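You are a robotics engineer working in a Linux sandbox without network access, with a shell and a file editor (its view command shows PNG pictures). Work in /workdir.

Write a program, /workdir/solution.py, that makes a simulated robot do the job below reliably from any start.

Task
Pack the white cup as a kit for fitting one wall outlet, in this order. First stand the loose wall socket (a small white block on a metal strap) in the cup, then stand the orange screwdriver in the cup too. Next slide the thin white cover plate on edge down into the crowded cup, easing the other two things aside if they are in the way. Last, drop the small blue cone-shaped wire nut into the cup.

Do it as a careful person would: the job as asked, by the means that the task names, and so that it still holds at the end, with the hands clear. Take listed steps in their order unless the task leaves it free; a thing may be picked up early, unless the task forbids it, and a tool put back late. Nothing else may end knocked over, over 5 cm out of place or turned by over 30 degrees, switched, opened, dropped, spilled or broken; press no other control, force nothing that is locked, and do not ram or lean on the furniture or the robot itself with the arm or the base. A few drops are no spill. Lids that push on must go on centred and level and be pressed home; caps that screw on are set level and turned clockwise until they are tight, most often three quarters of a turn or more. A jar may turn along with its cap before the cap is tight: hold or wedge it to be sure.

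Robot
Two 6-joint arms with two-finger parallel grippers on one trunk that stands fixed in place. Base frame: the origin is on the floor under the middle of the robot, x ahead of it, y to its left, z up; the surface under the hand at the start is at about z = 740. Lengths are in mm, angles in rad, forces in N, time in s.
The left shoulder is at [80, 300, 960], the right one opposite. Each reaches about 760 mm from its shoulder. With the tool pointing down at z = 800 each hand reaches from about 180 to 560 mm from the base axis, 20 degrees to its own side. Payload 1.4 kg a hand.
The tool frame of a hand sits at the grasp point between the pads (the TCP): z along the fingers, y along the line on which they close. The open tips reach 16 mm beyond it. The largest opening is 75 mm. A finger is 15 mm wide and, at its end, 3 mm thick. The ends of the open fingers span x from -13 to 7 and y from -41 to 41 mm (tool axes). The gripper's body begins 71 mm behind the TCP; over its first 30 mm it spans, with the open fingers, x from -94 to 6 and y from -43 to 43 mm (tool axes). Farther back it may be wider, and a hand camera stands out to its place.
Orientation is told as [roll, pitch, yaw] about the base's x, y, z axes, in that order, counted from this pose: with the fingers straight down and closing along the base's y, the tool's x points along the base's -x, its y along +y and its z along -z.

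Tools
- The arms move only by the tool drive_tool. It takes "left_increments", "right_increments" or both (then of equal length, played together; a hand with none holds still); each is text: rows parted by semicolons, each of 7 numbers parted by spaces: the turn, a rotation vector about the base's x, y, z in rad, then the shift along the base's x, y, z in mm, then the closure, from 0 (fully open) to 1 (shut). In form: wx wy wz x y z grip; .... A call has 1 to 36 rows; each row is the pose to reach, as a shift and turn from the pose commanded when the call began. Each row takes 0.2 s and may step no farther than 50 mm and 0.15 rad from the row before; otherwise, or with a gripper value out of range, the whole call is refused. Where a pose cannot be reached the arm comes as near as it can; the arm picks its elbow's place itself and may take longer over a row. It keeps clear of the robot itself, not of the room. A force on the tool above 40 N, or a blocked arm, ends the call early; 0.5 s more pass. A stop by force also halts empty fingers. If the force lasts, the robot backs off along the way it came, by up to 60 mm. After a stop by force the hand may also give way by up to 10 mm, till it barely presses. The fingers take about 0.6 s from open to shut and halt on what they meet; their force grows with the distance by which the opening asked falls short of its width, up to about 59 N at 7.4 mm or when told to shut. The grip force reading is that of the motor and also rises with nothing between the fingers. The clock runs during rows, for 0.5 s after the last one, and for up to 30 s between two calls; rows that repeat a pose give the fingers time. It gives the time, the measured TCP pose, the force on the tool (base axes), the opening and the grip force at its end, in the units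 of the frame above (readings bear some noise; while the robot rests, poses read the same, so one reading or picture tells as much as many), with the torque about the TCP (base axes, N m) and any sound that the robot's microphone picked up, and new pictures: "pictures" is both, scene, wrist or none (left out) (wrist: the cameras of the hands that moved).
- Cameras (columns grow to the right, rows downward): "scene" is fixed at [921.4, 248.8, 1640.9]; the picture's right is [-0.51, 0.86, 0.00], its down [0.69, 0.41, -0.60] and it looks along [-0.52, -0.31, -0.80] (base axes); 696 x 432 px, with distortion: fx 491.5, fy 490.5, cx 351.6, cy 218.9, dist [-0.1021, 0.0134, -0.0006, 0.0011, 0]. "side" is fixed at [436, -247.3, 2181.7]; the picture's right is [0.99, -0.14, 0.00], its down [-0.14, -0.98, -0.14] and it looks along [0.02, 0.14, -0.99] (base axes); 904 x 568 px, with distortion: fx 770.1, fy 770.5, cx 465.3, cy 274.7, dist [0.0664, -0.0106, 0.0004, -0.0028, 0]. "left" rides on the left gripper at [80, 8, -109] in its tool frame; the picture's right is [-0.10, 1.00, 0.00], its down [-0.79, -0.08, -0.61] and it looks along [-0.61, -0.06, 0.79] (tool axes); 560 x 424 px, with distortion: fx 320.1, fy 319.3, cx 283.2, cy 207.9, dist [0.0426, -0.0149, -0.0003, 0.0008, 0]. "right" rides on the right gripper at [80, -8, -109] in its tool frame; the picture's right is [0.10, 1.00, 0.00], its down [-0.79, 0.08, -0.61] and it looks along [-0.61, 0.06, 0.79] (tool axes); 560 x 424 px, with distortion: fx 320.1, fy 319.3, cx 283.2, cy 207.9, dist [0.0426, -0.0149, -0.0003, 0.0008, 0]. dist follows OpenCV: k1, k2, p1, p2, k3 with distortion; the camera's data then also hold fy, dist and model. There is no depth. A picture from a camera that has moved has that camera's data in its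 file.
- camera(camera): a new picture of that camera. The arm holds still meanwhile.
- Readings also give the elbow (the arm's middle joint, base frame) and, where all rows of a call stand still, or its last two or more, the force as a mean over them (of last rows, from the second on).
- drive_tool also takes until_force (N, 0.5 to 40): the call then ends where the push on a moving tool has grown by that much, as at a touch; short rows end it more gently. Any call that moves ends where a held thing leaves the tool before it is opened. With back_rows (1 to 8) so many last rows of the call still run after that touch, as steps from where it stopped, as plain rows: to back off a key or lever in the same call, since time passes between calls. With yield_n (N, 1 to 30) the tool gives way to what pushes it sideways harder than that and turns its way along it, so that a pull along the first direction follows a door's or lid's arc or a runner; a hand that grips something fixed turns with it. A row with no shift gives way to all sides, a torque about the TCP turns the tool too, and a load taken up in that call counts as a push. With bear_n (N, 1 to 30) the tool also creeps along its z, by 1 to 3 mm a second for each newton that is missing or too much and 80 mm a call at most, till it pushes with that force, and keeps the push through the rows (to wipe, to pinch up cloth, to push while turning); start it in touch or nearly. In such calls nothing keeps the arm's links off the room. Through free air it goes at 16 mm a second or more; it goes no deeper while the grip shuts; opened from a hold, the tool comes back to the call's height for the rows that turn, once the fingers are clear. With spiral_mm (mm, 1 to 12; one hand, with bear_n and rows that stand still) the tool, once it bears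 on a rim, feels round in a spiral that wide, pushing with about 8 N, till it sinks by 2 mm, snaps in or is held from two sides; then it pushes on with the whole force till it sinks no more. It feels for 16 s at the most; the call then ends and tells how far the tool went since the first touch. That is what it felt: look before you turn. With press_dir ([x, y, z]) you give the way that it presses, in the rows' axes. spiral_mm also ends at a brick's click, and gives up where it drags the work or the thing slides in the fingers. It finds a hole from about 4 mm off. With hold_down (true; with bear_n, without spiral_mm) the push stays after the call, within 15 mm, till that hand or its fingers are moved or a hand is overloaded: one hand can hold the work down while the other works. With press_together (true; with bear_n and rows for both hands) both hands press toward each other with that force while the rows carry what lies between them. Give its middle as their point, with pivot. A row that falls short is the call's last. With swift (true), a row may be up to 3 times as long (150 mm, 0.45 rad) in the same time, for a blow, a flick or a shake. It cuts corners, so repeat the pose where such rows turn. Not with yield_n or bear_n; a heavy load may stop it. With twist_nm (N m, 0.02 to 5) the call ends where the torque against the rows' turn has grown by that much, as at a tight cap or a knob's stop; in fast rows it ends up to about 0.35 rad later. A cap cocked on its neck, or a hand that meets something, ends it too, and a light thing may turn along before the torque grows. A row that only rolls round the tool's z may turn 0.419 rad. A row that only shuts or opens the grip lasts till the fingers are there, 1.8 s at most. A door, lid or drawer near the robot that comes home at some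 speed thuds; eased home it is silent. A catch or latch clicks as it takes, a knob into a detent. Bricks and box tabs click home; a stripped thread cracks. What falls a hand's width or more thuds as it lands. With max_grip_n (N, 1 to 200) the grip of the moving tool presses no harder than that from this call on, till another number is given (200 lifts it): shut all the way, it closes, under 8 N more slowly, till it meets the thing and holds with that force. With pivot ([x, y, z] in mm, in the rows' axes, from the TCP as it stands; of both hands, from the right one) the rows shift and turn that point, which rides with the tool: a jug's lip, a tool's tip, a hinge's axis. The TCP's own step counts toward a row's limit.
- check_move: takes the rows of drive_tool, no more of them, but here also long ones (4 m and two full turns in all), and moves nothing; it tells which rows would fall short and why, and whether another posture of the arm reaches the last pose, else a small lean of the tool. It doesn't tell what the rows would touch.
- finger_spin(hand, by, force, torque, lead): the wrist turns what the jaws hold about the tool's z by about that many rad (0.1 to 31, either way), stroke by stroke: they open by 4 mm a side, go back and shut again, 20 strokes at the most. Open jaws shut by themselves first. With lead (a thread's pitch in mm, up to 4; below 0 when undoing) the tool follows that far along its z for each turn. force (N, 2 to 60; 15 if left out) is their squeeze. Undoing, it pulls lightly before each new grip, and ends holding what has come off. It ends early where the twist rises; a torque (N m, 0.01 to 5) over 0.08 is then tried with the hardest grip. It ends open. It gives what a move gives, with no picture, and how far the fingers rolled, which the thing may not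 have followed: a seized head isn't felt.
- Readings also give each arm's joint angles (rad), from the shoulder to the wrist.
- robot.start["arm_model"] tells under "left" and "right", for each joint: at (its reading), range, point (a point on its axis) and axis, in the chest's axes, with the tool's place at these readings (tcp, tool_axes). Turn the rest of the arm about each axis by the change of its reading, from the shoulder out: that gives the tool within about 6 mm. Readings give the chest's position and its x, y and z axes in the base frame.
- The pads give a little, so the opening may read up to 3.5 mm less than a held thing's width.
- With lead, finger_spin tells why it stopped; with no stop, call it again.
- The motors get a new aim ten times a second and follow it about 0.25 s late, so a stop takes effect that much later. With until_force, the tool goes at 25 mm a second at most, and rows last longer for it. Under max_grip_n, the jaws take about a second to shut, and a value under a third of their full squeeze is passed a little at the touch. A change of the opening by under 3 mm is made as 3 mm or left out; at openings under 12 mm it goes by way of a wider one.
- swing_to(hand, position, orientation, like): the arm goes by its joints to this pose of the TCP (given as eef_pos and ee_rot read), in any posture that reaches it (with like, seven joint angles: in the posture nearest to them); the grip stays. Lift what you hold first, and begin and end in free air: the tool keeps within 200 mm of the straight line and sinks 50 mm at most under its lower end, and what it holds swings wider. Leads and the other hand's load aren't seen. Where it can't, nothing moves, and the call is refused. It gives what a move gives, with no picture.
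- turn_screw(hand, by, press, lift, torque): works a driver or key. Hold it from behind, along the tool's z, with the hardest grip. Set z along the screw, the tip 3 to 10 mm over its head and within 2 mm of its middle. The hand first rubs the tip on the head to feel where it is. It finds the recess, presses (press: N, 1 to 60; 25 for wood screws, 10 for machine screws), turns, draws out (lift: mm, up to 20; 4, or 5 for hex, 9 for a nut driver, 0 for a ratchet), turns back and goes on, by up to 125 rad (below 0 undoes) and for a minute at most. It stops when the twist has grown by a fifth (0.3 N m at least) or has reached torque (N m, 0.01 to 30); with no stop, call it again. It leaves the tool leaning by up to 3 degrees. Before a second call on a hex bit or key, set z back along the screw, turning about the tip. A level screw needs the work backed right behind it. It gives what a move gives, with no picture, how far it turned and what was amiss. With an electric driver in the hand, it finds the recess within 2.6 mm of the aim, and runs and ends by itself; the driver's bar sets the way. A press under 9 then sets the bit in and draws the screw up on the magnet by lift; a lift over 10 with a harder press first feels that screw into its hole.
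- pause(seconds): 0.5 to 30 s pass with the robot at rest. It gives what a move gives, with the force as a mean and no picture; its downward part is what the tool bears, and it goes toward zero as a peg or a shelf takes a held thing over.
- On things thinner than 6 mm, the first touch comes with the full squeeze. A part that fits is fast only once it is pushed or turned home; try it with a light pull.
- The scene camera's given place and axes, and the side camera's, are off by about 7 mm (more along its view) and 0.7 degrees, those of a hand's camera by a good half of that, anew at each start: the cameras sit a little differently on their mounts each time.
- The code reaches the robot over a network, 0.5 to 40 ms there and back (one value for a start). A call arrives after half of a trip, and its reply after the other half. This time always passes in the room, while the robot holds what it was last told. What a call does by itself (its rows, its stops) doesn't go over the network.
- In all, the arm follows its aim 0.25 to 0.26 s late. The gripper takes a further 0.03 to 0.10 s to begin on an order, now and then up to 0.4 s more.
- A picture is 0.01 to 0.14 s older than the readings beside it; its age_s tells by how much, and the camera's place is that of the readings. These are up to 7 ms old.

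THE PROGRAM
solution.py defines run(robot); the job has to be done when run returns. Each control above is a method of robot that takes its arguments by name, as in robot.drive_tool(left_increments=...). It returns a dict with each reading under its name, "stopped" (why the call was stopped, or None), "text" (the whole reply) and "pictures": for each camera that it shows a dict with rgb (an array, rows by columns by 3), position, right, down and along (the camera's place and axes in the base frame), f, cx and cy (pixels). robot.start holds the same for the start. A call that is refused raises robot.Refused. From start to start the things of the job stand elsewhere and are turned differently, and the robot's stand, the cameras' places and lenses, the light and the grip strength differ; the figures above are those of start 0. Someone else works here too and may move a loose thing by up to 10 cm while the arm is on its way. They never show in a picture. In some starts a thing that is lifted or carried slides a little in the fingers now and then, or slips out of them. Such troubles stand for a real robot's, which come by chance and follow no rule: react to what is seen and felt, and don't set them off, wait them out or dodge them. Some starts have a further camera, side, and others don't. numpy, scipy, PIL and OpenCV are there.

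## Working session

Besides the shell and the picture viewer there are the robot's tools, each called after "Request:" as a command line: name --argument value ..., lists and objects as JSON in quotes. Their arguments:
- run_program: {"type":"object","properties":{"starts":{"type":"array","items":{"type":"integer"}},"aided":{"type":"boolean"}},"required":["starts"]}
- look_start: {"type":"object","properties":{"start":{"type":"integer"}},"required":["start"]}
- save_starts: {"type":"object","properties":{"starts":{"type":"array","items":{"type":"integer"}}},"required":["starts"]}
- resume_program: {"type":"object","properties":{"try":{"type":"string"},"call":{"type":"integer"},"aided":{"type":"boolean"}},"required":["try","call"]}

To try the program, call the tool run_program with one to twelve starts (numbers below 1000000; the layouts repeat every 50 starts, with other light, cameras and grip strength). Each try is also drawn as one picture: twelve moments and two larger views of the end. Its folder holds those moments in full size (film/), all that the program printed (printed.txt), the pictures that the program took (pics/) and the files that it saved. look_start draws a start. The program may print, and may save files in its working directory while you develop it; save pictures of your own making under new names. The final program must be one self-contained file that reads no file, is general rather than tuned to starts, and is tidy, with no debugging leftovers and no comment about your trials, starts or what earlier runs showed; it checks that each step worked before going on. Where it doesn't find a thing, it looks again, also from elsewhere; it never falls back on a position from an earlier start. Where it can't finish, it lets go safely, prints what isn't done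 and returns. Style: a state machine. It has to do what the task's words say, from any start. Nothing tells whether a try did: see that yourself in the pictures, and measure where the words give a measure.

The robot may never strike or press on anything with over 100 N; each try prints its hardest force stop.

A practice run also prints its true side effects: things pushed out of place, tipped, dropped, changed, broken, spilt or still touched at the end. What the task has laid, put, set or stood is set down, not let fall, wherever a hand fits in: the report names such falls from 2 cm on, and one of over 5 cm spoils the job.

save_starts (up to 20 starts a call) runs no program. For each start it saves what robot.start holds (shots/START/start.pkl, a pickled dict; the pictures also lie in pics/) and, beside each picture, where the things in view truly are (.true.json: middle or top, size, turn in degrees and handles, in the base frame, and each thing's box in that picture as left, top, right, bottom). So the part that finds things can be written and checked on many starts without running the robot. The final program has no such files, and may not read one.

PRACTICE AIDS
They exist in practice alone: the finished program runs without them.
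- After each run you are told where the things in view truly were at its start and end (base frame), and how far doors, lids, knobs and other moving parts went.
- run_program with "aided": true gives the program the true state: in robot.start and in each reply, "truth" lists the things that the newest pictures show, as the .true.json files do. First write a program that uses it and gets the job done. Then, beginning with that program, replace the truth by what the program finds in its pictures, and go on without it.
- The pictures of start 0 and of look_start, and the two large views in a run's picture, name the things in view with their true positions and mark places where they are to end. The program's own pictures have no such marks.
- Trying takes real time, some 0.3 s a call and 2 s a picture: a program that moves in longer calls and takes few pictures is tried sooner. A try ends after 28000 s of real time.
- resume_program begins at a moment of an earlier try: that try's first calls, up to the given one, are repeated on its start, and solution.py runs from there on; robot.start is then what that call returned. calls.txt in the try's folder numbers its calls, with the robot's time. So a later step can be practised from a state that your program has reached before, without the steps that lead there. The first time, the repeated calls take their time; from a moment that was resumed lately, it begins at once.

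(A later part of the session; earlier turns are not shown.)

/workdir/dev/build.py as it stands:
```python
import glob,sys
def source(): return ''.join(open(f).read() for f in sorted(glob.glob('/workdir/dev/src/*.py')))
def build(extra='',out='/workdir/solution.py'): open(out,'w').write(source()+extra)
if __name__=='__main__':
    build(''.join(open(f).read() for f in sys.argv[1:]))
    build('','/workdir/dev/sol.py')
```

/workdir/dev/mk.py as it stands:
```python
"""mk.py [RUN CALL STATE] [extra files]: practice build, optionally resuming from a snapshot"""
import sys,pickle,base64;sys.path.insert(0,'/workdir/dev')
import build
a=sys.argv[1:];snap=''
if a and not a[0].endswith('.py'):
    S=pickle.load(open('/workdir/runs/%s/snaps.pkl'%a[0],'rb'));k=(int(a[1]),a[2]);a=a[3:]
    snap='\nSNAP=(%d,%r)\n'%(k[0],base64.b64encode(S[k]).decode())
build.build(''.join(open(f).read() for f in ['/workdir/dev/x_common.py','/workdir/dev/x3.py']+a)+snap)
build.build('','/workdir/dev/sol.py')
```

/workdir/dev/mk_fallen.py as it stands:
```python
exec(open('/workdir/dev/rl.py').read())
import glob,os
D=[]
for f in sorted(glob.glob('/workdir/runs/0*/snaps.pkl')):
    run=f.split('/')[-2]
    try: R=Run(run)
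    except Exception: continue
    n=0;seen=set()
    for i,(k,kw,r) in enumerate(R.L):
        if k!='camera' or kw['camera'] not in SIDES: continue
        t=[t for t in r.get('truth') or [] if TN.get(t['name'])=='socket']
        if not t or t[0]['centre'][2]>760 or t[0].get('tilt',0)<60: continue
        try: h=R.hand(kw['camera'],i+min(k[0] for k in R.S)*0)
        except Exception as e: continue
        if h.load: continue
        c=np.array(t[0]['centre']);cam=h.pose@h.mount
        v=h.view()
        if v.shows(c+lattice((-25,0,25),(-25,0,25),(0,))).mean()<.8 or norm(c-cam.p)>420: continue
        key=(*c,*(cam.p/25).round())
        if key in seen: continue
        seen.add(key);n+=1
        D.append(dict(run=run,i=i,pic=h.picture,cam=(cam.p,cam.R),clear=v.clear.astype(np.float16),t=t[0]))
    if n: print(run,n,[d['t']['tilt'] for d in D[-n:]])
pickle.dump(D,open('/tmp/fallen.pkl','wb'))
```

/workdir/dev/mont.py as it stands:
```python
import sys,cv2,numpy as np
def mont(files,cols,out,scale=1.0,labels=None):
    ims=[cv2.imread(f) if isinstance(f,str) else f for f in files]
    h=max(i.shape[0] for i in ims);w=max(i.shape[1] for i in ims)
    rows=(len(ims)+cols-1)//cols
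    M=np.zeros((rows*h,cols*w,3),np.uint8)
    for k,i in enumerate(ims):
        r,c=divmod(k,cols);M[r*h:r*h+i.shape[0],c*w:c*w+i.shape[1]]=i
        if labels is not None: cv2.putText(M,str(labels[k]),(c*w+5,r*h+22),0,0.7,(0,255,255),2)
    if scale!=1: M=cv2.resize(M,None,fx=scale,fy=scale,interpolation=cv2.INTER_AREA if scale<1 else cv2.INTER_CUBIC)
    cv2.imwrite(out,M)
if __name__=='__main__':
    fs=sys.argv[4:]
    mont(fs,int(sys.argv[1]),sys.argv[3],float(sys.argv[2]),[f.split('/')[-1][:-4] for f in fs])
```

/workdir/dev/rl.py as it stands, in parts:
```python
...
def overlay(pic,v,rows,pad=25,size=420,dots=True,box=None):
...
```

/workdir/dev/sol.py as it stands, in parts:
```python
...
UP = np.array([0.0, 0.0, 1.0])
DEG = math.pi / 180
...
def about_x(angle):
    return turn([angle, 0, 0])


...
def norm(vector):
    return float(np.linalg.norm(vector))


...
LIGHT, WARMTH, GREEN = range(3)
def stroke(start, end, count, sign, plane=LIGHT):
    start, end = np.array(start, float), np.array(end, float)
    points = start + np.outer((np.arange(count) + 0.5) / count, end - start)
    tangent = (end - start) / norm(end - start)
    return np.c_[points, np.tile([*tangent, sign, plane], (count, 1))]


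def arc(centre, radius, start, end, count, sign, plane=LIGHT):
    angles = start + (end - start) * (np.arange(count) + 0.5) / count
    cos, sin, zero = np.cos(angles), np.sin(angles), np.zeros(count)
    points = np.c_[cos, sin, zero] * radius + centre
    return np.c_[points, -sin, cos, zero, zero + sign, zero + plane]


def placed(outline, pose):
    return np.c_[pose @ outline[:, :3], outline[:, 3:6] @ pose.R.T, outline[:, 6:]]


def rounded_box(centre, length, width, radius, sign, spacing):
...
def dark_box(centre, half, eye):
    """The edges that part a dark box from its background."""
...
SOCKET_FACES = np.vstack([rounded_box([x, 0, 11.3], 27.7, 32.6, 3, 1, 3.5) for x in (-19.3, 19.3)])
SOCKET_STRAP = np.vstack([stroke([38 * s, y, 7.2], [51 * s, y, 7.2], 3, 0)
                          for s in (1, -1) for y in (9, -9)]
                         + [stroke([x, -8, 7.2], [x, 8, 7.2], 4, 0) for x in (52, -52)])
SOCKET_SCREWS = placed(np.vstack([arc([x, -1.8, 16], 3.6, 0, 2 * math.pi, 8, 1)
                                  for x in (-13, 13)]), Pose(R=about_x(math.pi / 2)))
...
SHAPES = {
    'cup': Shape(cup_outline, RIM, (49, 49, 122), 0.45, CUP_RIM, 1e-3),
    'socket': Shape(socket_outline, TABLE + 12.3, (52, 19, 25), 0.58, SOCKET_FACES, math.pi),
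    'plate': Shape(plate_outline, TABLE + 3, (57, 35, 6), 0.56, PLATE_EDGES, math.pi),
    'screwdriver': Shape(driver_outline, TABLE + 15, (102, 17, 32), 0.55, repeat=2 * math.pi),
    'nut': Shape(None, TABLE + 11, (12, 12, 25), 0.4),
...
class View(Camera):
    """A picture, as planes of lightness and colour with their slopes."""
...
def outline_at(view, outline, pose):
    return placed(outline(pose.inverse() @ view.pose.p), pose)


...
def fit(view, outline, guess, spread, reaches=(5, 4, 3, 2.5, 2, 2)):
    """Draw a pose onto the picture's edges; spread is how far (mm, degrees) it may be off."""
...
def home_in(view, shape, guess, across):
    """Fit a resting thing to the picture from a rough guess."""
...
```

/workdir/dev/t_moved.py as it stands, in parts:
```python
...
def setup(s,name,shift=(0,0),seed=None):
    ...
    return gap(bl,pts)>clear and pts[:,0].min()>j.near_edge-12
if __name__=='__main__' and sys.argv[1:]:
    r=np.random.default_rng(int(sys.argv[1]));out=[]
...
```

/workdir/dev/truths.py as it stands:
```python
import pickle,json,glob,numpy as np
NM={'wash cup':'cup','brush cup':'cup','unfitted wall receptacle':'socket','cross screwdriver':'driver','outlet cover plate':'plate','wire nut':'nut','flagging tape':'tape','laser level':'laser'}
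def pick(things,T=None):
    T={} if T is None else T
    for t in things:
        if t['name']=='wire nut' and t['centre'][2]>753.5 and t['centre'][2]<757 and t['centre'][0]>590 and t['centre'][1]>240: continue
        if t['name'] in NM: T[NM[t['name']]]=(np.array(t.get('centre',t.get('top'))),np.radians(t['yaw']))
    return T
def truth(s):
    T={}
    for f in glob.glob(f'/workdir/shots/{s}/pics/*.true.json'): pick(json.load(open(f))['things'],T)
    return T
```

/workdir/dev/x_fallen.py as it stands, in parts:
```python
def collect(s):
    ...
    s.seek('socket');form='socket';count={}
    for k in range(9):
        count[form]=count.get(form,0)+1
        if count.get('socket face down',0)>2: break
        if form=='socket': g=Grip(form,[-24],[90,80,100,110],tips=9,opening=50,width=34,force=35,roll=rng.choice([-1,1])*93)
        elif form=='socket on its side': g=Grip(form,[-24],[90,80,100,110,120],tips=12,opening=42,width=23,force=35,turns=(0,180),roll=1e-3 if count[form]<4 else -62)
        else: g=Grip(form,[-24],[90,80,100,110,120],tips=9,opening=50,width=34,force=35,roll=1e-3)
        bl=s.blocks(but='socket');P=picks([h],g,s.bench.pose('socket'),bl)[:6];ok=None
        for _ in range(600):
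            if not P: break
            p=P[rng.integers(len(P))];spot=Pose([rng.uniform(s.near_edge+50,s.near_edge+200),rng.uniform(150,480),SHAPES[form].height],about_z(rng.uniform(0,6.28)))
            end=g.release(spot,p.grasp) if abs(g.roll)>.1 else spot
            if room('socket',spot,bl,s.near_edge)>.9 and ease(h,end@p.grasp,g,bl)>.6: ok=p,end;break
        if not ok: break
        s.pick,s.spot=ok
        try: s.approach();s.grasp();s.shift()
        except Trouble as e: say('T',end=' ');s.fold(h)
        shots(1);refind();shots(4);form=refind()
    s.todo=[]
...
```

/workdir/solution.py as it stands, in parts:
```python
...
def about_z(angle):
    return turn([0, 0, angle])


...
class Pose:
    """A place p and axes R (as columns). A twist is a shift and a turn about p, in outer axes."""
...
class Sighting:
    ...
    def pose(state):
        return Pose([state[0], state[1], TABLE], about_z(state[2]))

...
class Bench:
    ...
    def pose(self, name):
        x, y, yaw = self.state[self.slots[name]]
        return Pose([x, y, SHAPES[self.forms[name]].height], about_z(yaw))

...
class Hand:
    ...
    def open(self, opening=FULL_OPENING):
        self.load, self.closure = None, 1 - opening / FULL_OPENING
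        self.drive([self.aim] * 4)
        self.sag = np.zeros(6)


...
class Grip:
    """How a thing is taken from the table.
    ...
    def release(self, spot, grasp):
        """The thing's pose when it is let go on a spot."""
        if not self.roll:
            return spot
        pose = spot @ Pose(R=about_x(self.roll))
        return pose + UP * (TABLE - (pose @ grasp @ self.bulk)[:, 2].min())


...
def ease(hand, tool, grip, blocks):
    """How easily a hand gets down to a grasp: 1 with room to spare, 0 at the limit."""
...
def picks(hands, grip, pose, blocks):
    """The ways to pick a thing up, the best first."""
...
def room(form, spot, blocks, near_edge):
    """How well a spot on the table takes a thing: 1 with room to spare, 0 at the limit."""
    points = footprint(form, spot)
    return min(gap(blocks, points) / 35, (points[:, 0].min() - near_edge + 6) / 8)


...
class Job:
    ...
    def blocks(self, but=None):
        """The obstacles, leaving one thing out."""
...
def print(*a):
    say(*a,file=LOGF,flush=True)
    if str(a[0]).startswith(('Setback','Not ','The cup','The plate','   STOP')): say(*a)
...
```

Request:
run_program --starts '[104,213,327,432,545]' --aided true

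```text
start 104: the program ran to its end; ended at 36 s after 12 calls; force stops 0; side effects: none; picture: runs/083_start104/film.png
truly, at the start (base frame, mm): unfitted wall receptacle middle [424.0, 350.0, 752.0], turned -94.0 degrees; wash cup top [448.0, 171.0, 744.0], turned -66.0 degrees; cross screwdriver middle [348.0, -294.0, 755.0], turned 24.0 degrees; outlet cover plate middle [289.0, 11.0, 743.0], turned 172.0 degrees; wire nut middle [398.0, 301.0, 752.0], turned 50.0 degrees; brush cup middle [448.0, 171.0, 795.0], turned -66.0 degrees; laser level switch middle [524.0, -439.0, 841.0], turned to -0.0 degrees (shut 0.0, open 44.0); pendulum lock middle [489.0, -440.0, 787.0], turned to -0.0 degrees (shut 0.0, open 44.0); laser level middle [530.0, -450.0, 787.0], turned -75.0 degrees; wire nut middle [604.0, 324.0, 755.0], turned -97.0 degrees; wire nut middle [632.0, 292.0, 755.0], turned -87.0 degrees; flagging tape middle [410.0, -58.0, 755.0], turned -90.0 degrees; wire nut middle [660.0, 261.0, 755.0], turned -171.0 degrees; wire nut middle [660.0, 356.0, 755.0], turned -173.0 degrees; parts tray middle [660.0, 340.0, 754.0], turned -90.0 degrees; nine-volt battery middle [600.0, 500.0, 748.0], turned -77.0 degrees
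truly, at the end (base frame, mm): unfitted wall receptacle middle [424.0, 350.0, 752.0], turned -94.0 degrees; wash cup top [448.0, 171.0, 744.0], turned -66.0 degrees; cross screwdriver middle [348.0, -294.0, 755.0], turned 24.0 degrees; outlet cover plate middle [289.0, 11.0, 743.0], turned 172.0 degrees; wire nut middle [398.0, 301.0, 752.0], turned 50.0 degrees; laser level switch middle [524.0, -439.0, 841.0], turned to -0.0 degrees (shut 0.0, open 44.0); pendulum lock middle [489.0, -440.0, 787.0], turned to -0.0 degrees (shut 0.0, open 44.0); brush cup middle [448.0, 171.0, 795.0], turned -66.0 degrees; laser level middle [530.0, -450.0, 787.0], turned -75.0 degrees; stud finder middle [370.0, -630.0, 756.0], turned 70.0 degrees; stud finder switch middle [355.0, -670.0, 778.0], turned to -0.0 degrees (shut 0.0, open 44.0); wire nut middle [604.0, 324.0, 755.0], turned -97.0 degrees; wire nut middle [604.0, 419.0, 755.0], turned -180.0 degrees; flagging tape middle [410.0, -58.0, 755.0], turned -90.0 degrees; nine-volt battery middle [600.0, 500.0, 748.0], turned -77.0 degrees; wire nut middle [632.0, 388.0, 755.0], turned -175.0 degrees
truly, parts that move: laser level switch turns from 0 (shut) to 44 (open) degrees: -0 at the start, -0 to -0 on the way, -0 at the end; pendulum lock turns from 0 (shut) to 44 (open) degrees: -0 at the start, -0 to -0 on the way, -0 at the end; stud finder switch turns from 0 (shut) to 44 (open) degrees: -0 at the start, -0 to -0 on the way, -0 at the end; voltage pen switch turns from 0 (shut) to 44 (open) degrees: -0 at the start, -0 to -0 on the way, -0 at the end
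The cup is packed.

start 213: the program ran to its end; ended at 33 s after 12 calls; force stops 0; side effects: none; picture: runs/083_start213/film.png
truly, at the start (base frame, mm): unfitted wall receptacle middle [391.0, 567.0, 752.0], turned 35.0 degrees; wash cup top [476.0, 349.0, 744.0], turned 10.0 degrees; cross screwdriver middle [321.0, -116.0, 755.0], turned 82.0 degrees; outlet cover plate middle [331.0, 221.0, 743.0], turned -38.0 degrees; wire nut middle [441.0, 256.0, 752.0], turned -122.0 degrees; pendulum lock middle [489.0, -340.0, 787.0], turned to -0.0 degrees (shut 0.0, open 44.0); laser level switch middle [524.0, -339.0, 841.0], turned to -0.0 degrees (shut 0.0, open 44.0); laser level middle [530.0, -350.0, 787.0], turned -75.0 degrees; stud finder middle [370.0, -530.0, 756.0], turned 70.0 degrees; electrical box middle [530.0, -530.0, 775.0], turned -40.0 degrees; stud finder switch middle [355.0, -570.0, 778.0], turned to -0.0 degrees (shut 0.0, open 44.0); flagging tape middle [410.0, 67.0, 755.0], turned -90.0 degrees; brush cup middle [476.0, 349.0, 795.0], turned 10.0 degrees; water jug middle [805.0, -159.0, 869.0], turned -60.0 degrees; nine-volt battery middle [600.0, 600.0, 748.0], turned -77.0 degrees; water jug cap middle [800.0, -150.0, 993.0], turned -60.0 degrees
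truly, at the end (base frame, mm): unfitted wall receptacle middle [391.0, 567.0, 752.0], turned 35.0 degrees; wash cup top [476.0, 349.0, 744.0], turned 10.0 degrees; cross screwdriver middle [321.0, -116.0, 755.0], turned 82.0 degrees; outlet cover plate middle [331.0, 221.0, 743.0], turned -38.0 degrees; wire nut middle [441.0, 256.0, 752.0], turned -122.0 degrees; laser level switch middle [524.0, -339.0, 841.0], turned to -0.0 degrees (shut 0.0, open 44.0); brush cup middle [476.0, 349.0, 795.0], turned 10.0 degrees; pendulum lock middle [489.0, -340.0, 787.0], turned to -0.0 degrees (shut 0.0, open 44.0); stud finder middle [370.0, -530.0, 756.0], turned 70.0 degrees; stud finder switch middle [355.0, -570.0, 778.0], turned to -0.0 degrees (shut 0.0, open 44.0); laser level middle [530.0, -350.0, 787.0], turned -75.0 degrees; electrical box middle [530.0, -530.0, 775.0], turned -40.0 degrees; wire nut middle [604.0, 424.0, 755.0], turned -97.0 degrees; flagging tape middle [410.0, 67.0, 755.0], turned -90.0 degrees; wire nut middle [632.0, 392.0, 755.0], turned -87.0 degrees; wire nut middle [604.0, 519.0, 755.0], turned -180.0 degrees
truly, parts that move: pendulum lock turns from 0 (shut) to 44 (open) degrees: -0 at the start, -0 to -0 on the way, -0 at the end; laser level switch turns from 0 (shut) to 44 (open) degrees: -0 at the start, -0 to -0 on the way, -0 at the end; stud finder switch turns from 0 (shut) to 44 (open) degrees: -0 at the start, -0 to -0 on the way, -0 at the end
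The cup is packed.

start 327: the program ran to its end; ended at 33 s after 12 calls; force stops 0; side effects: none; picture: runs/083_start327/film.png
truly, at the start (base frame, mm): unfitted wall receptacle middle [339.0, 69.0, 752.0], turned -109.0 degrees; cross screwdriver middle [393.0, -353.0, 755.0], turned -168.0 degrees; outlet cover plate middle [356.0, -87.0, 743.0], turned -6.0 degrees; wire nut middle [387.0, 165.0, 752.0], turned 116.0 degrees; flagging tape middle [460.0, -220.0, 755.0], turned -90.0 degrees; laser level switch middle [574.0, -389.0, 841.0], turned to -0.0 degrees (shut 0.0, open 44.0); laser level middle [580.0, -400.0, 787.0], turned -75.0 degrees; wire nut middle [654.0, 374.0, 755.0], turned -97.0 degrees; brush cup middle [625.0, -124.0, 795.0], turned 64.0 degrees; stud finder middle [420.0, -580.0, 756.0], turned 70.0 degrees; wire nut middle [682.0, 342.0, 755.0], turned -87.0 degrees; wire nut middle [654.0, 469.0, 755.0], turned -180.0 degrees; stud finder switch middle [405.0, -620.0, 778.0], turned to -0.0 degrees (shut 0.0, open 44.0); wire nut middle [710.0, 311.0, 755.0], turned -171.0 degrees; wire nut middle [682.0, 438.0, 755.0], turned -175.0 degrees; parts tray middle [710.0, 390.0, 754.0], turned -90.0 degrees
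truly, at the end (base frame, mm): unfitted wall receptacle middle [339.0, 69.0, 752.0], turned -109.0 degrees; wash cup top [625.0, -124.0, 744.0], turned 64.0 degrees; cross screwdriver middle [393.0, -353.0, 755.0], turned -168.0 degrees; outlet cover plate middle [356.0, -87.0, 743.0], turned -6.0 degrees; wire nut middle [387.0, 165.0, 752.0], turned 116.0 degrees; laser level switch middle [574.0, -389.0, 841.0], turned to -0.0 degrees (shut 0.0, open 44.0); pendulum lock middle [539.0, -390.0, 787.0], turned to -0.0 degrees (shut 0.0, open 44.0); flagging tape middle [460.0, -220.0, 755.0], turned -90.0 degrees; stud finder middle [420.0, -580.0, 756.0], turned 70.0 degrees; laser level middle [580.0, -400.0, 787.0], turned -75.0 degrees; stud finder switch middle [405.0, -620.0, 778.0], turned to -0.0 degrees (shut 0.0, open 44.0); electrical box middle [580.0, -580.0, 775.0], turned -40.0 degrees; wire nut middle [654.0, 374.0, 755.0], turned -97.0 degrees; wire nut middle [654.0, 469.0, 755.0], turned -180.0 degrees
truly, parts that move: laser level switch turns from 0 (shut) to 44 (open) degrees: -0 at the start, -0 to -0 on the way, -0 at the end; stud finder switch turns from 0 (shut) to 44 (open) degrees: -0 at the start, -0 to -0 on the way, -0 at the end; pendulum lock turns from 0 (shut) to 44 (open) degrees: -0 at the start, -0 to -0 on the way, -0 at the end; voltage pen switch turns from 0 (shut) to 44 (open) degrees: -0 at the start, -0 to -0 on the way, -0 at the end; print button slides from 0 (shut) to 3 (open) mm: -0 at the start, -0 to -0 on the way, -0 at the end
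The cup is packed.

start 432: the program ran to its end; ended at 32 s after 12 calls; force stops 0; side effects: none; picture: runs/083_start432/film.png
truly, at the start (base frame, mm): unfitted wall receptacle middle [539.0, 176.0, 752.0], turned 105.0 degrees; wash cup top [609.0, -64.0, 744.0], turned 119.0 degrees; cross screwdriver middle [377.0, -342.0, 755.0], turned -29.0 degrees; outlet cover plate middle [391.0, -4.0, 743.0], turned 97.0 degrees; wire nut middle [518.0, 42.0, 752.0], turned 65.0 degrees; flagging tape middle [460.0, -190.0, 755.0], turned -90.0 degrees; pendulum lock middle [539.0, -390.0, 787.0], turned to -0.0 degrees (shut 0.0, open 44.0); laser level switch middle [574.0, -389.0, 841.0], turned to -0.0 degrees (shut 0.0, open 44.0); laser level middle [580.0, -400.0, 787.0], turned -75.0 degrees; wire nut middle [654.0, 374.0, 755.0], turned -97.0 degrees; stud finder middle [420.0, -580.0, 756.0], turned 70.0 degrees; wire nut middle [682.0, 342.0, 755.0], turned -87.0 degrees; brush cup middle [609.0, -64.0, 795.0], turned 119.0 degrees; wire nut middle [654.0, 469.0, 755.0], turned -180.0 degrees; stud finder switch middle [405.0, -620.0, 778.0], turned to -0.0 degrees (shut 0.0, open 44.0); wire nut middle [710.0, 311.0, 755.0], turned -171.0 degrees
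truly, at the end (base frame, mm): unfitted wall receptacle middle [539.0, 176.0, 752.0], turned 105.0 degrees; wash cup top [609.0, -64.0, 744.0], turned 119.0 degrees; cross screwdriver middle [377.0, -342.0, 755.0], turned -29.0 degrees; outlet cover plate middle [391.0, -4.0, 743.0], turned 97.0 degrees; wire nut middle [518.0, 42.0, 752.0], turned 65.0 degrees; laser level switch middle [574.0, -389.0, 841.0], turned to -0.0 degrees (shut 0.0, open 44.0); pendulum lock middle [539.0, -390.0, 787.0], turned to -0.0 degrees (shut 0.0, open 44.0); flagging tape middle [460.0, -190.0, 755.0], turned -90.0 degrees; stud finder middle [420.0, -580.0, 756.0], turned 70.0 degrees; laser level middle [580.0, -400.0, 787.0], turned -75.0 degrees; stud finder switch middle [405.0, -620.0, 778.0], turned to -0.0 degrees (shut 0.0, open 44.0); electrical box middle [580.0, -580.0, 775.0], turned -40.0 degrees; wire nut middle [654.0, 374.0, 755.0], turned -97.0 degrees; wire nut middle [654.0, 469.0, 755.0], turned -180.0 degrees
truly, parts that move: pendulum lock turns from 0 (shut) to 44 (open) degrees: -0 at the start, -0 to -0 on the way, -0 at the end; laser level switch turns from 0 (shut) to 44 (open) degrees: -0 at the start, -0 to -0 on the way, -0 at the end; stud finder switch turns from 0 (shut) to 44 (open) degrees: -0 at the start, -0 to -0 on the way, -0 at the end; voltage pen switch turns from 0 (shut) to 44 (open) degrees: -0 at the start, -0 to -0 on the way, -0 at the end; print button slides from 0 (shut) to 3 (open) mm: -0 at the start, -0 to -0 on the way, -0 at the end
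The cup is packed.

start 545: the program ran to its end; ended at 33 s after 12 calls; force stops 0; side effects: none; picture: runs/083_start545/film.png
truly, at the start (base frame, mm): unfitted wall receptacle middle [399.0, 368.0, 752.0], turned 124.0 degrees; wash cup top [653.0, 92.0, 744.0], turned 156.0 degrees; cross screwdriver middle [419.0, -175.0, 755.0], turned -73.0 degrees; outlet cover plate middle [438.0, 138.0, 743.0], turned 109.0 degrees; wire nut middle [600.0, 351.0, 752.0], turned 108.0 degrees; pendulum lock middle [589.0, -340.0, 787.0], turned to -0.0 degrees (shut 0.0, open 44.0); laser level switch middle [624.0, -339.0, 841.0], turned to -0.0 degrees (shut 0.0, open 44.0); laser level middle [630.0, -350.0, 787.0], turned -75.0 degrees; stud finder middle [470.0, -530.0, 756.0], turned 70.0 degrees; stud finder switch middle [455.0, -570.0, 778.0], turned to -0.0 degrees (shut 0.0, open 44.0); flagging tape middle [510.0, 14.0, 755.0], turned -90.0 degrees; brush cup middle [653.0, 92.0, 795.0], turned 156.0 degrees; electrical box middle [630.0, -530.0, 775.0], turned -40.0 degrees; wire nut middle [704.0, 424.0, 755.0], turned -97.0 degrees; wire nut middle [732.0, 392.0, 755.0], turned -87.0 degrees; wire nut middle [760.0, 361.0, 755.0], turned -171.0 degrees
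truly, at the end (base frame, mm): unfitted wall receptacle middle [399.0, 368.0, 752.0], turned 124.0 degrees; wash cup top [653.0, 92.0, 744.0], turned 156.0 degrees; cross screwdriver middle [419.0, -175.0, 755.0], turned -73.0 degrees; outlet cover plate middle [438.0, 138.0, 743.0], turned 109.0 degrees; wire nut middle [600.0, 351.0, 752.0], turned 108.0 degrees; stud finder switch middle [455.0, -570.0, 778.0], turned to -0.0 degrees (shut 0.0, open 44.0); stud finder middle [470.0, -530.0, 756.0], turned 70.0 degrees; pendulum lock middle [589.0, -340.0, 787.0], turned to -0.0 degrees (shut 0.0, open 44.0); laser level switch middle [624.0, -339.0, 841.0], turned to -0.0 degrees (shut 0.0, open 44.0); laser level middle [630.0, -350.0, 787.0], turned -75.0 degrees; electrical box middle [630.0, -530.0, 775.0], turned -40.0 degrees
truly, parts that move: pendulum lock turns from 0 (shut) to 44 (open) degrees: -0 at the start, -0 to -0 on the way, -0 at the end; laser level switch turns from 0 (shut) to 44 (open) degrees: -0 at the start, -0 to -0 on the way, -0 at the end; stud finder switch turns from 0 (shut) to 44 (open) degrees: -0 at the start, -0 to -0 on the way, -0 at the end; voltage pen switch turns from 0 (shut) to 44 (open) degrees: -0 at the start, -0 to -0 on the way, -0 at the end
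The cup is packed.
```

```bash
cd /workdir; cp dev/final_072.py solution.py; cat > /tmp/t.py <<'E'
import sys;sys.argv=sys.argv[:1]
exec(open('/workdir/dev/t_moved.py').read())
rng=np.random.default_rng(0)
for L in (4,13,27,32,45):
  s=setup(L,'socket');h=s.left;bl=s.blocks(but='socket');o=''
  for roll in (93,85,80,74):
    for place in (-24,):
        g=Grip('socket',[place],[90,80,100,110,60,120],tips=9,opening=50,width=34,force=35,roll=roll);P=picks([h],g,s.bench.pose('socket'),bl)[:6];E=[]
        for _ in range(300):
            p=P[rng.integers(len(P))];spot=Pose([rng.uniform(s.near_edge+50,s.near_edge+250),rng.uniform(100,480),752.3],about_z(rng.uniform(0,6.28)));end=g.release(spot,p.grasp)
            E.append(min(room('socket',spot,bl,s.near_edge),ease(h,end@p.grasp,g,bl)))
        o+=' | %d: %.2f n%d z%.0f'%(roll,max(E),sum(np.array(E)>.4),end.p[2]-740)
  print(L,o)
E
python3 /tmp/t.py
```

```text
4  | 93: -0.01 n0 z52 | 85: 1.00 n9 z43 | 80: 1.00 n11 z36 | 74: 1.00 n17 z31
13  | 93: 0.16 n0 z52 | 85: 0.86 n3 z42 | 80: 1.00 n4 z36 | 74: 1.00 n6 z28
27  | 93: -0.18 n0 z52 | 85: 1.00 n19 z43 | 80: 1.00 n28 z37 | 74: 1.00 n45 z30
32  | 93: -0.09 n0 z52 | 85: 1.00 n24 z42 | 80: 1.00 n32 z36 | 74: 1.00 n44 z28
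45  | 93: 0.19 n0 z52 | 85: 1.00 n11 z43 | 80: 1.00 n22 z35 | 74: 1.00 n29 z28
```

```bash
cd /workdir; sed -i 's/\*93)/*86)/; s/range(600)/range(2000)/; s/,bl)>.6: ok/,bl)>.4: ok/' dev/x_fallen.py; python3 dev/mk.py dev/x_fallen.py
```

```text
(no output)
```

Request:
run_program --starts '[327,545]' --aided true

```text
start 327: the program ran to its end; ended at 450 s after 261 calls; force stops 0; side effects: none; picture: runs/084_start327/film.png
truly, at the start (base frame, mm): unfitted wall receptacle middle [339.0, 69.0, 752.0], turned -109.0 degrees; cross screwdriver middle [393.0, -353.0, 755.0], turned -168.0 degrees; outlet cover plate middle [356.0, -87.0, 743.0], turned -6.0 degrees; wire nut middle [387.0, 165.0, 752.0], turned 116.0 degrees; flagging tape middle [460.0, -220.0, 755.0], turned -90.0 degrees; laser level switch middle [574.0, -389.0, 841.0], turned to -0.0 degrees (shut 0.0, open 44.0); laser level middle [580.0, -400.0, 787.0], turned -75.0 degrees; wire nut middle [654.0, 374.0, 755.0], turned -97.0 degrees; brush cup middle [625.0, -124.0, 795.0], turned 64.0 degrees; stud finder middle [420.0, -580.0, 756.0], turned 70.0 degrees; wire nut middle [682.0, 342.0, 755.0], turned -87.0 degrees; wire nut middle [654.0, 469.0, 755.0], turned -180.0 degrees; stud finder switch middle [405.0, -620.0, 778.0], turned to -0.0 degrees (shut 0.0, open 44.0); wire nut middle [710.0, 311.0, 755.0], turned -171.0 degrees; wire nut middle [682.0, 438.0, 755.0], turned -175.0 degrees; parts tray middle [710.0, 390.0, 754.0], turned -90.0 degrees
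truly, at the end (base frame, mm): 
truly, parts that move: laser level switch turns from 0 (shut) to 44 (open) degrees: -0 at the start, -0 to -0 on the way, -0 at the end; stud finder switch turns from 0 (shut) to 44 (open) degrees: -0 at the start, -0 to -0 on the way, -0 at the end; pendulum lock turns from 0 (shut) to 44 (open) degrees: -0 at the start, -0 to -0 on the way, -0 at the end; voltage pen switch turns from 0 (shut) to 44 (open) degrees: -0 at the start, -0 to -0 on the way, -0 at the end; print button slides from 0 (shut) to 3 (open) mm: -0 at the start, -0 to -0 on the way, -0 at the end; battery cover turns from 0 (shut) to 110 (open) degrees: -0 at the start, -0 to -0 on the way, -0 at the end
socket [466. 471. 752.] 0.83 | socket [466. 471. 752.] 0.47 |    STOP 54 stopped in row 3 (left hand): the arm was blocked; the commanded pose is now the measured one
T    STOP 55 stopped in row 2 (left hand): the arm was blocked; the commanded pose is now the measured one
Setback: the left arm was stopped: stopped in row 2 (left hand): the arm was blocked; the commanded pose is now the measured one
   STOP 56 stopped in row 6 (left hand): the arm was blocked; the commanded pose is now the measured one
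Setback: the left arm was stopped: stopped in row 6 (left hand): the arm was blocked; the commanded pose is now the measured one
socket on its side [445. 300. 786.] 0.16 | socket on its side [445. 300. 786.] 0.21 | T socket on its side [445. 300. 786.] 0.20 | socket on its side [445. 300. 786.] 0.09 | T socket on its side [445. 300. 786.] 0.18 | socket on its side [445. 300. 786.] 0.08 | T socket on its side [445. 300. 786.] 0.19 | socket on its side [445. 300. 786.] 0.07 | T socket on its side [445. 300. 786.] 0.24 | socket on its side [445. 300. 786.] 0.20 | T socket on its side [445. 300. 786.] 0.26 | socket on its side [445. 300. 786.] 0.14 | T socket on its side [445. 300. 786.] 0.13 | socket on its side [445. 300. 786.] 0.20 | T socket on its side [445. 300. 786.] 0.13 | socket on its side [445. 300. 786.] 0.08 | T socket on its side [445. 300. 786.] 0.25 | socket on its side [445. 300. 786.] 0.11 | The cup is packed.

start 545: the program ran to its end; ended at 380 s after 243 calls; force stops 0; side effects: none; picture: runs/084_start545/film.png
truly, at the start (base frame, mm): unfitted wall receptacle middle [399.0, 368.0, 752.0], turned 124.0 degrees; wash cup top [653.0, 92.0, 744.0], turned 156.0 degrees; cross screwdriver middle [419.0, -175.0, 755.0], turned -73.0 degrees; outlet cover plate middle [438.0, 138.0, 743.0], turned 109.0 degrees; wire nut middle [600.0, 351.0, 752.0], turned 108.0 degrees; pendulum lock middle [589.0, -340.0, 787.0], turned to -0.0 degrees (shut 0.0, open 44.0); laser level switch middle [624.0, -339.0, 841.0], turned to -0.0 degrees (shut 0.0, open 44.0); laser level middle [630.0, -350.0, 787.0], turned -75.0 degrees; stud finder middle [470.0, -530.0, 756.0], turned 70.0 degrees; stud finder switch middle [455.0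, -570.0, 778.0], turned to -0.0 degrees (shut 0.0, open 44.0); flagging tape middle [510.0, 14.0, 755.0], turned -90.0 degrees; brush cup middle [653.0, 92.0, 795.0], turned 156.0 degrees; electrical box middle [630.0, -530.0, 775.0], turned -40.0 degrees; wire nut middle [704.0, 424.0, 755.0], turned -97.0 degrees; wire nut middle [732.0, 392.0, 755.0], turned -87.0 degrees; wire nut middle [760.0, 361.0, 755.0], turned -171.0 degrees
truly, at the end (base frame, mm): unfitted wall receptacle middle [469.0, 319.0, 756.0], turned -39.0 degrees; wash cup top [653.0, 92.0, 744.0], turned 156.0 degrees; cross screwdriver middle [419.0, -175.0, 755.0], turned -73.0 degrees; outlet cover plate middle [438.0, 138.0, 743.0], turned 109.0 degrees; wire nut middle [600.0, 351.0, 752.0], turned 108.0 degrees; stud finder switch middle [455.0, -570.0, 778.0], turned to -0.0 degrees (shut 0.0, open 44.0); stud finder middle [470.0, -530.0, 756.0], turned 70.0 degrees; pendulum lock middle [589.0, -340.0, 787.0], turned to -0.0 degrees (shut 0.0, open 44.0); laser level switch middle [624.0, -339.0, 841.0], turned to -0.0 degrees (shut 0.0, open 44.0); laser level middle [630.0, -350.0, 787.0], turned -75.0 degrees; electrical box middle [630.0, -530.0, 775.0], turned -40.0 degrees
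truly, parts that move: pendulum lock turns from 0 (shut) to 44 (open) degrees: -0 at the start, -0 to -0 on the way, -0 at the end; laser level switch turns from 0 (shut) to 44 (open) degrees: -0 at the start, -0 to -0 on the way, -0 at the end; stud finder switch turns from 0 (shut) to 44 (open) degrees: -0 at the start, -0 to -0 on the way, -0 at the end; voltage pen switch turns from 0 (shut) to 44 (open) degrees: -0 at the start, -0 to -0 on the way, -0 at the end; battery cover turns from 0 (shut) to 110 (open) degrees: -0 at the start, -0 to -0 on the way, -0 at the end
socket [543. 437. 752.] 0.75 | socket [543. 437. 752.] 0.81 | socket [564. 415. 752.] 0.45 | socket [564. 415. 752.] 0.81 | T socket [605. 420. 752.] 0.53 | socket [605. 420. 752.] 0.87 | socket [403. 519. 752.] 0.82 | socket [403. 519. 752.] 0.81 | socket on its side [407. 327. 756.] 0.62 | socket on its side [407. 327. 756.] 0.67 | socket on its side [508. 229. 756.] 0.63 | socket on its side [508. 229. 756.] 0.66 | socket on its side [456. 462. 756.] 0.84 | socket on its side [456. 462. 756.] 0.77 | socket on its side [425. 305. 756.] 0.52 | socket on its side [425. 305. 756.] 0.50 | socket on its side [469. 319. 756.] 0.45 | socket on its side [469. 319. 756.] 0.47 | The cup is packed.
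```

```bash
cd /workdir; cp dev/final_072.py solution.py; sed -n 1,60p runs/084_start327/trace.txt | cut -c1-150 | tail -32; python3 - <<'E'
import cv2
im=cv2.imread('/workdir/runs/084_start327/film.png');cv2.imwrite('/tmp/o.png',im[:400])
E
```

```text
      #63 MISS socket 140 ['0.58 socket face down', '0.50 socket face down']
 63   114s survey socket
      #68 see socket face down 0.54/1.00  pre [-5.8 -0.  13.7] err [-1.2 -4.6]
 68   134s approach socket
 69   141s grasp socket
      #72 at grasp off [-0.4  0.2  0.4] z -0.3 [-0.8, 0.3, 1.6]
      #73 gripped 32.3 30.3
 74   148s shift socket
      #82 shifted off [-0.5 -1.   0.2] z -1.0 [-0.1, -0.8, -2.5]
 94   178s approach socket
 95   182s grasp socket
      #98 at grasp off [ 0.3  0.6 -1.1] z 0.9 [0.1, 0.0, 1.3]
      #99 gripped 0.0 0.0
112   209s approach socket
113   213s grasp socket
      #120 at grasp off [-1.3  1.3 -0.5] z 0.5 [1.2, 0.8, 2.4]
      #121 gripped 0.0 10.8
134   245s approach socket
135   249s grasp socket
      #146 at grasp off [ 2.7 -3.   1.8] z -1.8 [-4.1, 0.8, 0.5]
      #147 gripped 0.0 3.8
160   285s approach socket
161   287s grasp socket
      #166 at grasp off [-2.4  1.3 -0.6] z 1.4 [0.3, -1.2, 2.3]
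      #167 gripped 0.0 2.1
180   316s approach socket
181   319s grasp socket
      #185 at grasp off [0.3 0.3 0.6] z -0.6 [0.2, 0.4, 1.6]
      #186 gripped 0.0 16.3
199   347s approach socket
200   350s grasp socket
      #205 at grasp off [ 1.9 -1.3  3. ] z -3.0 [-1.7, -0.4, 2.0]
```

View /tmp/o.png

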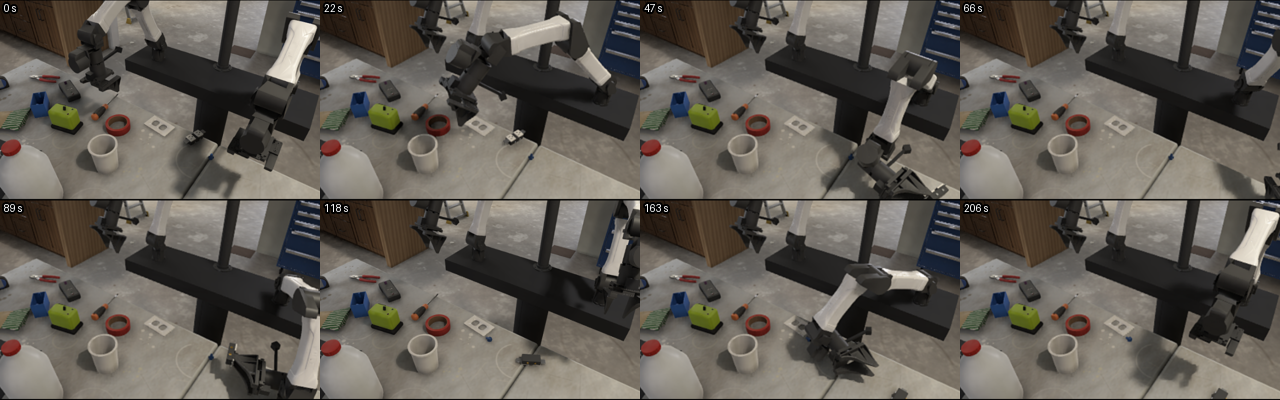

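```bash
cd /workdir; python3 dev/mk_fallen.py 2>&1 | cut -c1-60; cat > dev/t_fallen.py <<'E'
exec(open('/workdir/dev/rl.py').read())
D=pickle.load(open('/tmp/fallen.pkl','rb'))
def mkview(d):
    v=View(d['pic'],Pose(*d['cam']));v.clear=d['clear'].astype(np.float32);return v
def variant(roll,face=1,screw=1,hide=False,splane=LIGHT,box=-1):
    F=SOCKET_FACES.copy();F[:,6]=face;Sc=SOCKET_SCREWS.copy();Sc[:,6]=screw;Sc[:,7]=splane
    def outline(eye):
        eye=about_x(-roll)@eye;b=dark_box(np.array([0,0,-2.7]),np.array([32,15.3,9.4]),eye);b[:,6]=box
        front=eye@UP>0.35*norm(eye)
        if hide and front: b=b[b[:,2]<6]
        parts=[b,SOCKET_STRAP]+([F] if front else [])+([Sc] if eye@[0,-1,0]>0.35*norm(eye) and screw is not None else [])
        return placed(np.vstack(parts),Pose(R=about_x(roll)))
    return outline
if __name__=='__main__':
  form='socket on its side';sh=SHAPES[form];G=[]
  for d in D:
    if d['t']['tilt']>135: continue
    v=mkview(d);c=np.array(d['t']['centre'])
    C=[home_in(v,sh,Pose([*c[:2],sh.height],about_z((d['t']['yaw']+a)*DEG)),12) for a in(90,-90)];G.append((d,v,max(C,key=lambda x:x.score)))
  pickle.dump([(g[2].pose.p,g[2].pose.R) for g in G],open('/tmp/fallen_fit.pkl','wb'))
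  ims=[]
  for d,v,s in sorted(G,key=lambda g:g[2].score)[::2][:18]:
    m=overlay(d['pic'],v,outline_at(v,sh.outline,s.pose),pad=8,size=230);m=cv2.copyMakeBorder(m,0,230-m.shape[0],0,230-m.shape[1],0);cv2.putText(m,'%.2f %s'%(s.score,d['run'][:3]),(2,12),0,.45,(255,255,0));ims.append(m)
  cv2.imwrite('/tmp/o.png',np.vstack([np.hstack(ims[k:k+6]) for k in range(0,len(ims)-5,6)]))
  print(len(G),np.sort([g[2].score for g in G]).round(2)*100)
E
python3 dev/t_fallen.py
```

```text
026_start35 4 [90, 90, 90, 90]
031_start31 14 [180, 180, 180, 180, 180, 180, 180, 180, 180,
038_start3017 2 [90, 90]
082_start16 12 [90, 90, 90, 90, 90, 90, 90, 90, 90, 90, 90, 
082_start21 4 [90, 180, 90, 90]
084_start327 2 [180, 180]
084_start545 20 [90, 90, 90, 90, 90, 90, 90, 90, 90, 90, 90,
41 [32. 34. 35. 36. 36. 36. 37. 38. 39. 39. 41. 42. 43. 43. 43. 43. 46. 46. 47. 50. 51. 51. 51. 55. 56. 59. 60. 61. 61. 61. 63. 63. 65. 67. 68. 69. 70. 73. 77. 79. 84.]
```

View /tmp/o.png

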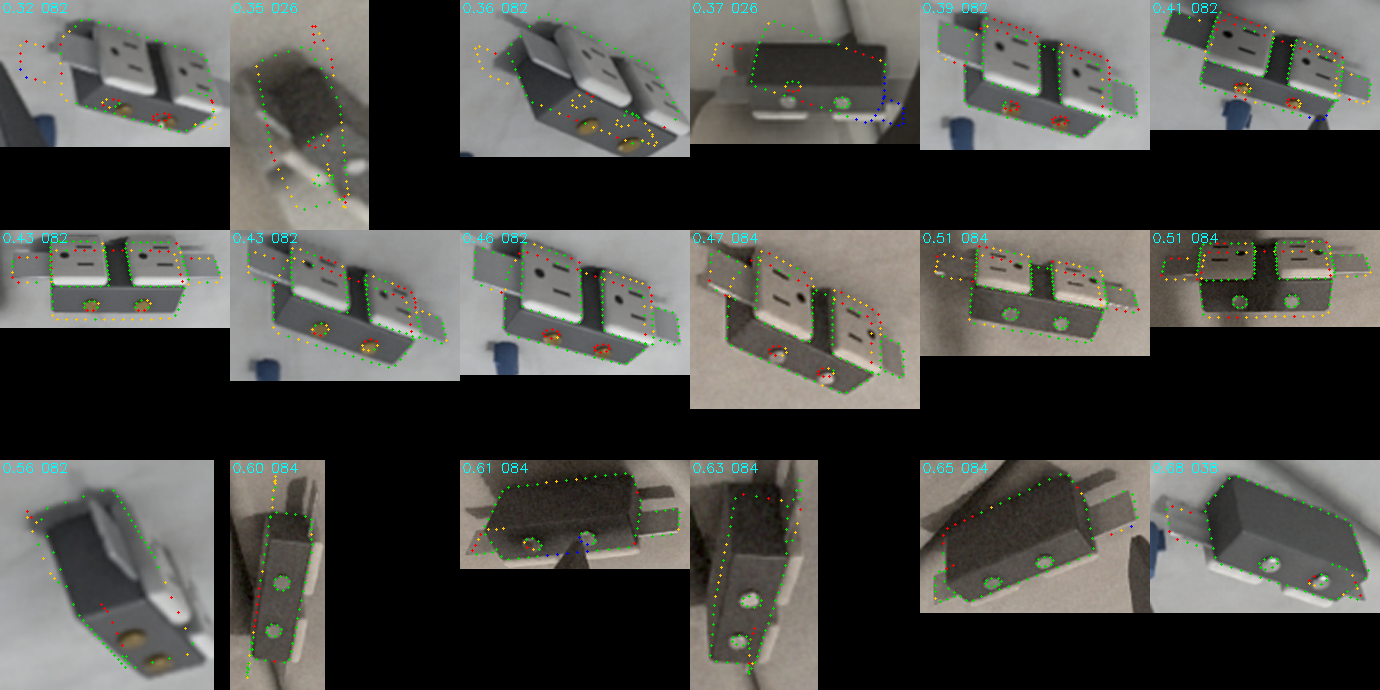

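```bash
cd /workdir; cat > dev/t_fallen2.py <<'E'
import sys;A=sys.argv[1:]
src=open('/workdir/dev/t_fallen.py').read().split("if __name__")[0];exec(src)
def variant(roll,face=1,screw=1,sy=16,sr=3.6,sz=-1.8,new=True,thr=.35):
    F=SOCKET_FACES.copy();F[:,6]=face
    Sc=placed(np.vstack([arc([x,sz,sy],sr,0,2*math.pi,8,screw) for x in(-13,13)]),Pose(R=about_x(math.pi/2)))
    top=np.vstack([stroke([x+13,-15.5,6.7],[x-13,-15.5,6.7],7,-1) for x in(-19.3,19.3)])
    def outline(eye):
        eye=about_x(-roll)@eye;b=dark_box(np.array([0,0,-2.7]),np.array([32,15.3,9.4]),eye)
        parts=[SOCKET_STRAP]
        if new and eye[2]>6.7: b=b[b[:,2]<6];parts+=[top] if eye[1]<-15 else []
        if eye[2]>thr*norm(eye): parts+=[F]
        if -eye[1]>.35*norm(eye): parts+=[Sc]
        return placed(np.vstack(parts+[b]),Pose(R=about_x(roll)))
    return outline
form='socket on its side';sh=SHAPES[form]
G=[(d,mkview(d)) for d in D if d['t']['tilt']<135]
def ev(**k):
    sh.outline=variant(-math.pi/2,**k);S=[]
    for d,v in G:
        c=np.array(d['t']['centre']);S.append(max((home_in(v,sh,Pose([*c[:2],sh.height],about_z((d['t']['yaw']+a)*DEG)),12) for a in(90,-90)),key=lambda x:x.score))
    s=np.array([x.score for x in S]);print(k,'mean %.3f'%s.mean(),'>.58: %d'%(s>.58).sum(),np.percentile(s,[10,25,50])*100,flush=True);return S
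if A==['a']:
    ev(new=False);ev();ev(face=.3);ev(face=0);ev(face=.3,screw=0);ev(face=.3,screw=.5)
if A==['b']:
    ev(face=.3,sy=17.5);ev(face=.3,sy=19);ev(face=.3,sy=17.5,sr=4);ev(face=.3,sy=17.5,sz=-3);ev(face=.3,sy=17.5,sz=-.5);ev(face=.3,sy=17.5,thr=.2)
E
export OMP_NUM_THREADS=1; time (python3 dev/t_fallen2.py a > /tmp/m1.txt & python3 dev/t_fallen2.py b > /tmp/m2.txt; wait); cat /tmp/m1.txt /tmp/m2.txt
```

```text
{'new': False} mean 0.525 >.58: 16 [35.8 41.5 50.5]
{} mean 0.536 >.58: 14 [36.1 39.8 54.9]
{'face': 0.3} mean 0.534 >.58: 15 [38.7 44.1 51.7]
{'face': 0} mean 0.558 >.58: 17 [38.7 50.7 54.9]
{'face': 0.3, 'screw': 0} mean 0.558 >.58: 18 [45.6 52.5 55.9]
{'face': 0.3, 'screw': 0.5} mean 0.547 >.58: 14 [41.  48.9 55.5]
{'face': 0.3, 'sy': 17.5} mean 0.549 >.58: 17 [40.1 44.7 54.1]
{'face': 0.3, 'sy': 19} mean 0.581 >.58: 23 [44.  48.9 59.5]
{'face': 0.3, 'sy': 17.5, 'sr': 4} mean 0.544 >.58: 14 [38.5 44.7 53.5]
{'face': 0.3, 'sy': 17.5, 'sz': -3} mean 0.571 >.58: 21 [42.2 45.4 58.5]
{'face': 0.3, 'sy': 17.5, 'sz': -0.5} mean 0.531 >.58: 10 [40.4 45.2 51.2]
{'face': 0.3, 'sy': 17.5, 'thr': 0.2} mean 0.549 >.58: 17 [40.1 45.2 54.1]
real	0m39.722s
user	1m14.715s
sys	0m3.096s
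```

```bash
cd /workdir; cat > dev/t_fallen3.py <<'E'
src=open('/workdir/dev/t_fallen.py').read().split("if __name__")[0];exec(src)
P=dict(face=.5,screw=.7,sx=13,sy=19,sr=3.6,sz=-3,bx=32,by=15.3,z0=-12.1,z1=6.7,fz=11.3,fw=32.6,stz=7.2)
def variant(roll,p):
    F=np.vstack([rounded_box([x,0,p['fz']],27.7,p['fw'],3,p['face'],3.5) for x in(-19.3,19.3)]);St=SOCKET_STRAP.copy();St[:,2]=p['stz']
    Sc=placed(np.vstack([arc([x,p['sz'],p['sy']],p['sr'],0,2*math.pi,8,p['screw']) for x in(-p['sx'],p['sx'])]),Pose(R=about_x(math.pi/2)))
    top=np.vstack([stroke([x+13,-p['by'],p['z1']],[x-13,-p['by'],p['z1']],7,-1) for x in(-19.3,19.3)])
    def outline(eye):
        eye=about_x(-roll)@eye;b=dark_box(np.array([0,0,(p['z0']+p['z1'])/2]),np.array([p['bx'],p['by'],(p['z1']-p['z0'])/2]),eye)
        parts=[St]
        if eye[2]>p['z1']: b=b[b[:,2]<p['z1']-.2];parts+=[top] if eye[1]<-15 else []
        if eye[2]>.3*norm(eye): parts+=[F]
        if -eye[1]>.35*norm(eye): parts+=[Sc]
        return placed(np.vstack(parts+[b]),Pose(R=about_x(roll)))
    return outline
G=[(d,mkview(d),'socket on its side' if d['t']['tilt']<135 else 'socket face down') for d in D if d['run'][:3]!='031' or d['i']%3==0]
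ROLL={'socket on its side':-math.pi/2,'socket face down':math.pi}
def start(p):
    S=[]
    for d,v,f in G:
        sh=SHAPES[f];sh.outline=variant(ROLL[f],p);c=np.array(d['t']['centre'])
        S.append(max((home_in(v,sh,Pose([*c[:2],sh.height],about_z((d['t']['yaw']+a)*DEG)),k) for a in(90,-90) for k in(8,18)),key=lambda x:x.score))
    return S
def ev(p,S):
    O={f:variant(r,p) for f,r in ROLL.items()};return [fit(v,O[f],s.pose,(15,15,15,5,5,5),(3,2,2)) for (d,v,f),s in zip(G,S)]
for rnd in range(3):
    S=start(P);best=np.mean([x.score for x in ev(P,S)]);print('start',best)
    for k in [k for k in P if k not in('face','screw')]:
        for st in (.7,-.7):
            while True:
                q=dict(P);q[k]=round(q[k]+st,1);m=np.mean([x.score for x in ev(q,S)])
                if m>best+.001: best,P=m,q
                else: break
    print(round(best,3),P,flush=True)
S=start(P);print(np.sort([x.score for x in S]).round(2)*100)
ims=[]
for (d,v,f),s in sorted(zip(G,S),key=lambda g:g[1].score)[::2][:18]:
    m=overlay(d['pic'],v,outline_at(v,variant(ROLL[f],P),s.pose),pad=8,size=230);m=cv2.copyMakeBorder(m,0,230-m.shape[0],0,230-m.shape[1],0);cv2.putText(m,'%.2f %s'%(s.score,d['run'][:3]),(2,12),0,.45,(255,255,0));ims.append(m)
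cv2.imwrite('/tmp/o.png',np.vstack([np.hstack(ims[k:k+6]) for k in range(0,len(ims)-5,6)]))
E
time python3 dev/t_fallen3.py
```

```text
start 0.6019762547223059
0.639 {'face': 0.5, 'screw': 0.7, 'sx': 13, 'sy': 19, 'sr': 3.6, 'sz': -3.7, 'bx': 32, 'by': 15.3, 'z0': -11.4, 'z1': 8.1, 'fz': 9.9, 'fw': 32.6, 'stz': 7.2}
start 0.6351756275372483
0.645 {'face': 0.5, 'screw': 0.7, 'sx': 13, 'sy': 19, 'sr': 3.6, 'sz': -3.0, 'bx': 32, 'by': 15.3, 'z0': -11.4, 'z1': 8.1, 'fz': 9.2, 'fw': 33.3, 'stz': 7.2}
start 0.6426351678400823
0.649 {'face': 0.5, 'screw': 0.7, 'sx': 13, 'sy': 19, 'sr': 3.6, 'sz': -3.0, 'bx': 32, 'by': 15.3, 'z0': -10.7, 'z1': 8.1, 'fz': 9.2, 'fw': 32.6, 'stz': 7.2}
[35. 39. 40. 41. 53. 53. 53. 55. 57. 59. 59. 59. 60. 61. 61. 62. 62. 63. 64. 64. 64. 65. 65. 66. 68. 68. 69. 70. 70. 71. 71. 71. 71. 71. 72. 72. 72. 72. 73. 73. 73. 75. 75. 80. 81. 81. 87. 87.]
real	1m29.896s
user	1m24.219s
sys	0m4.498s
```

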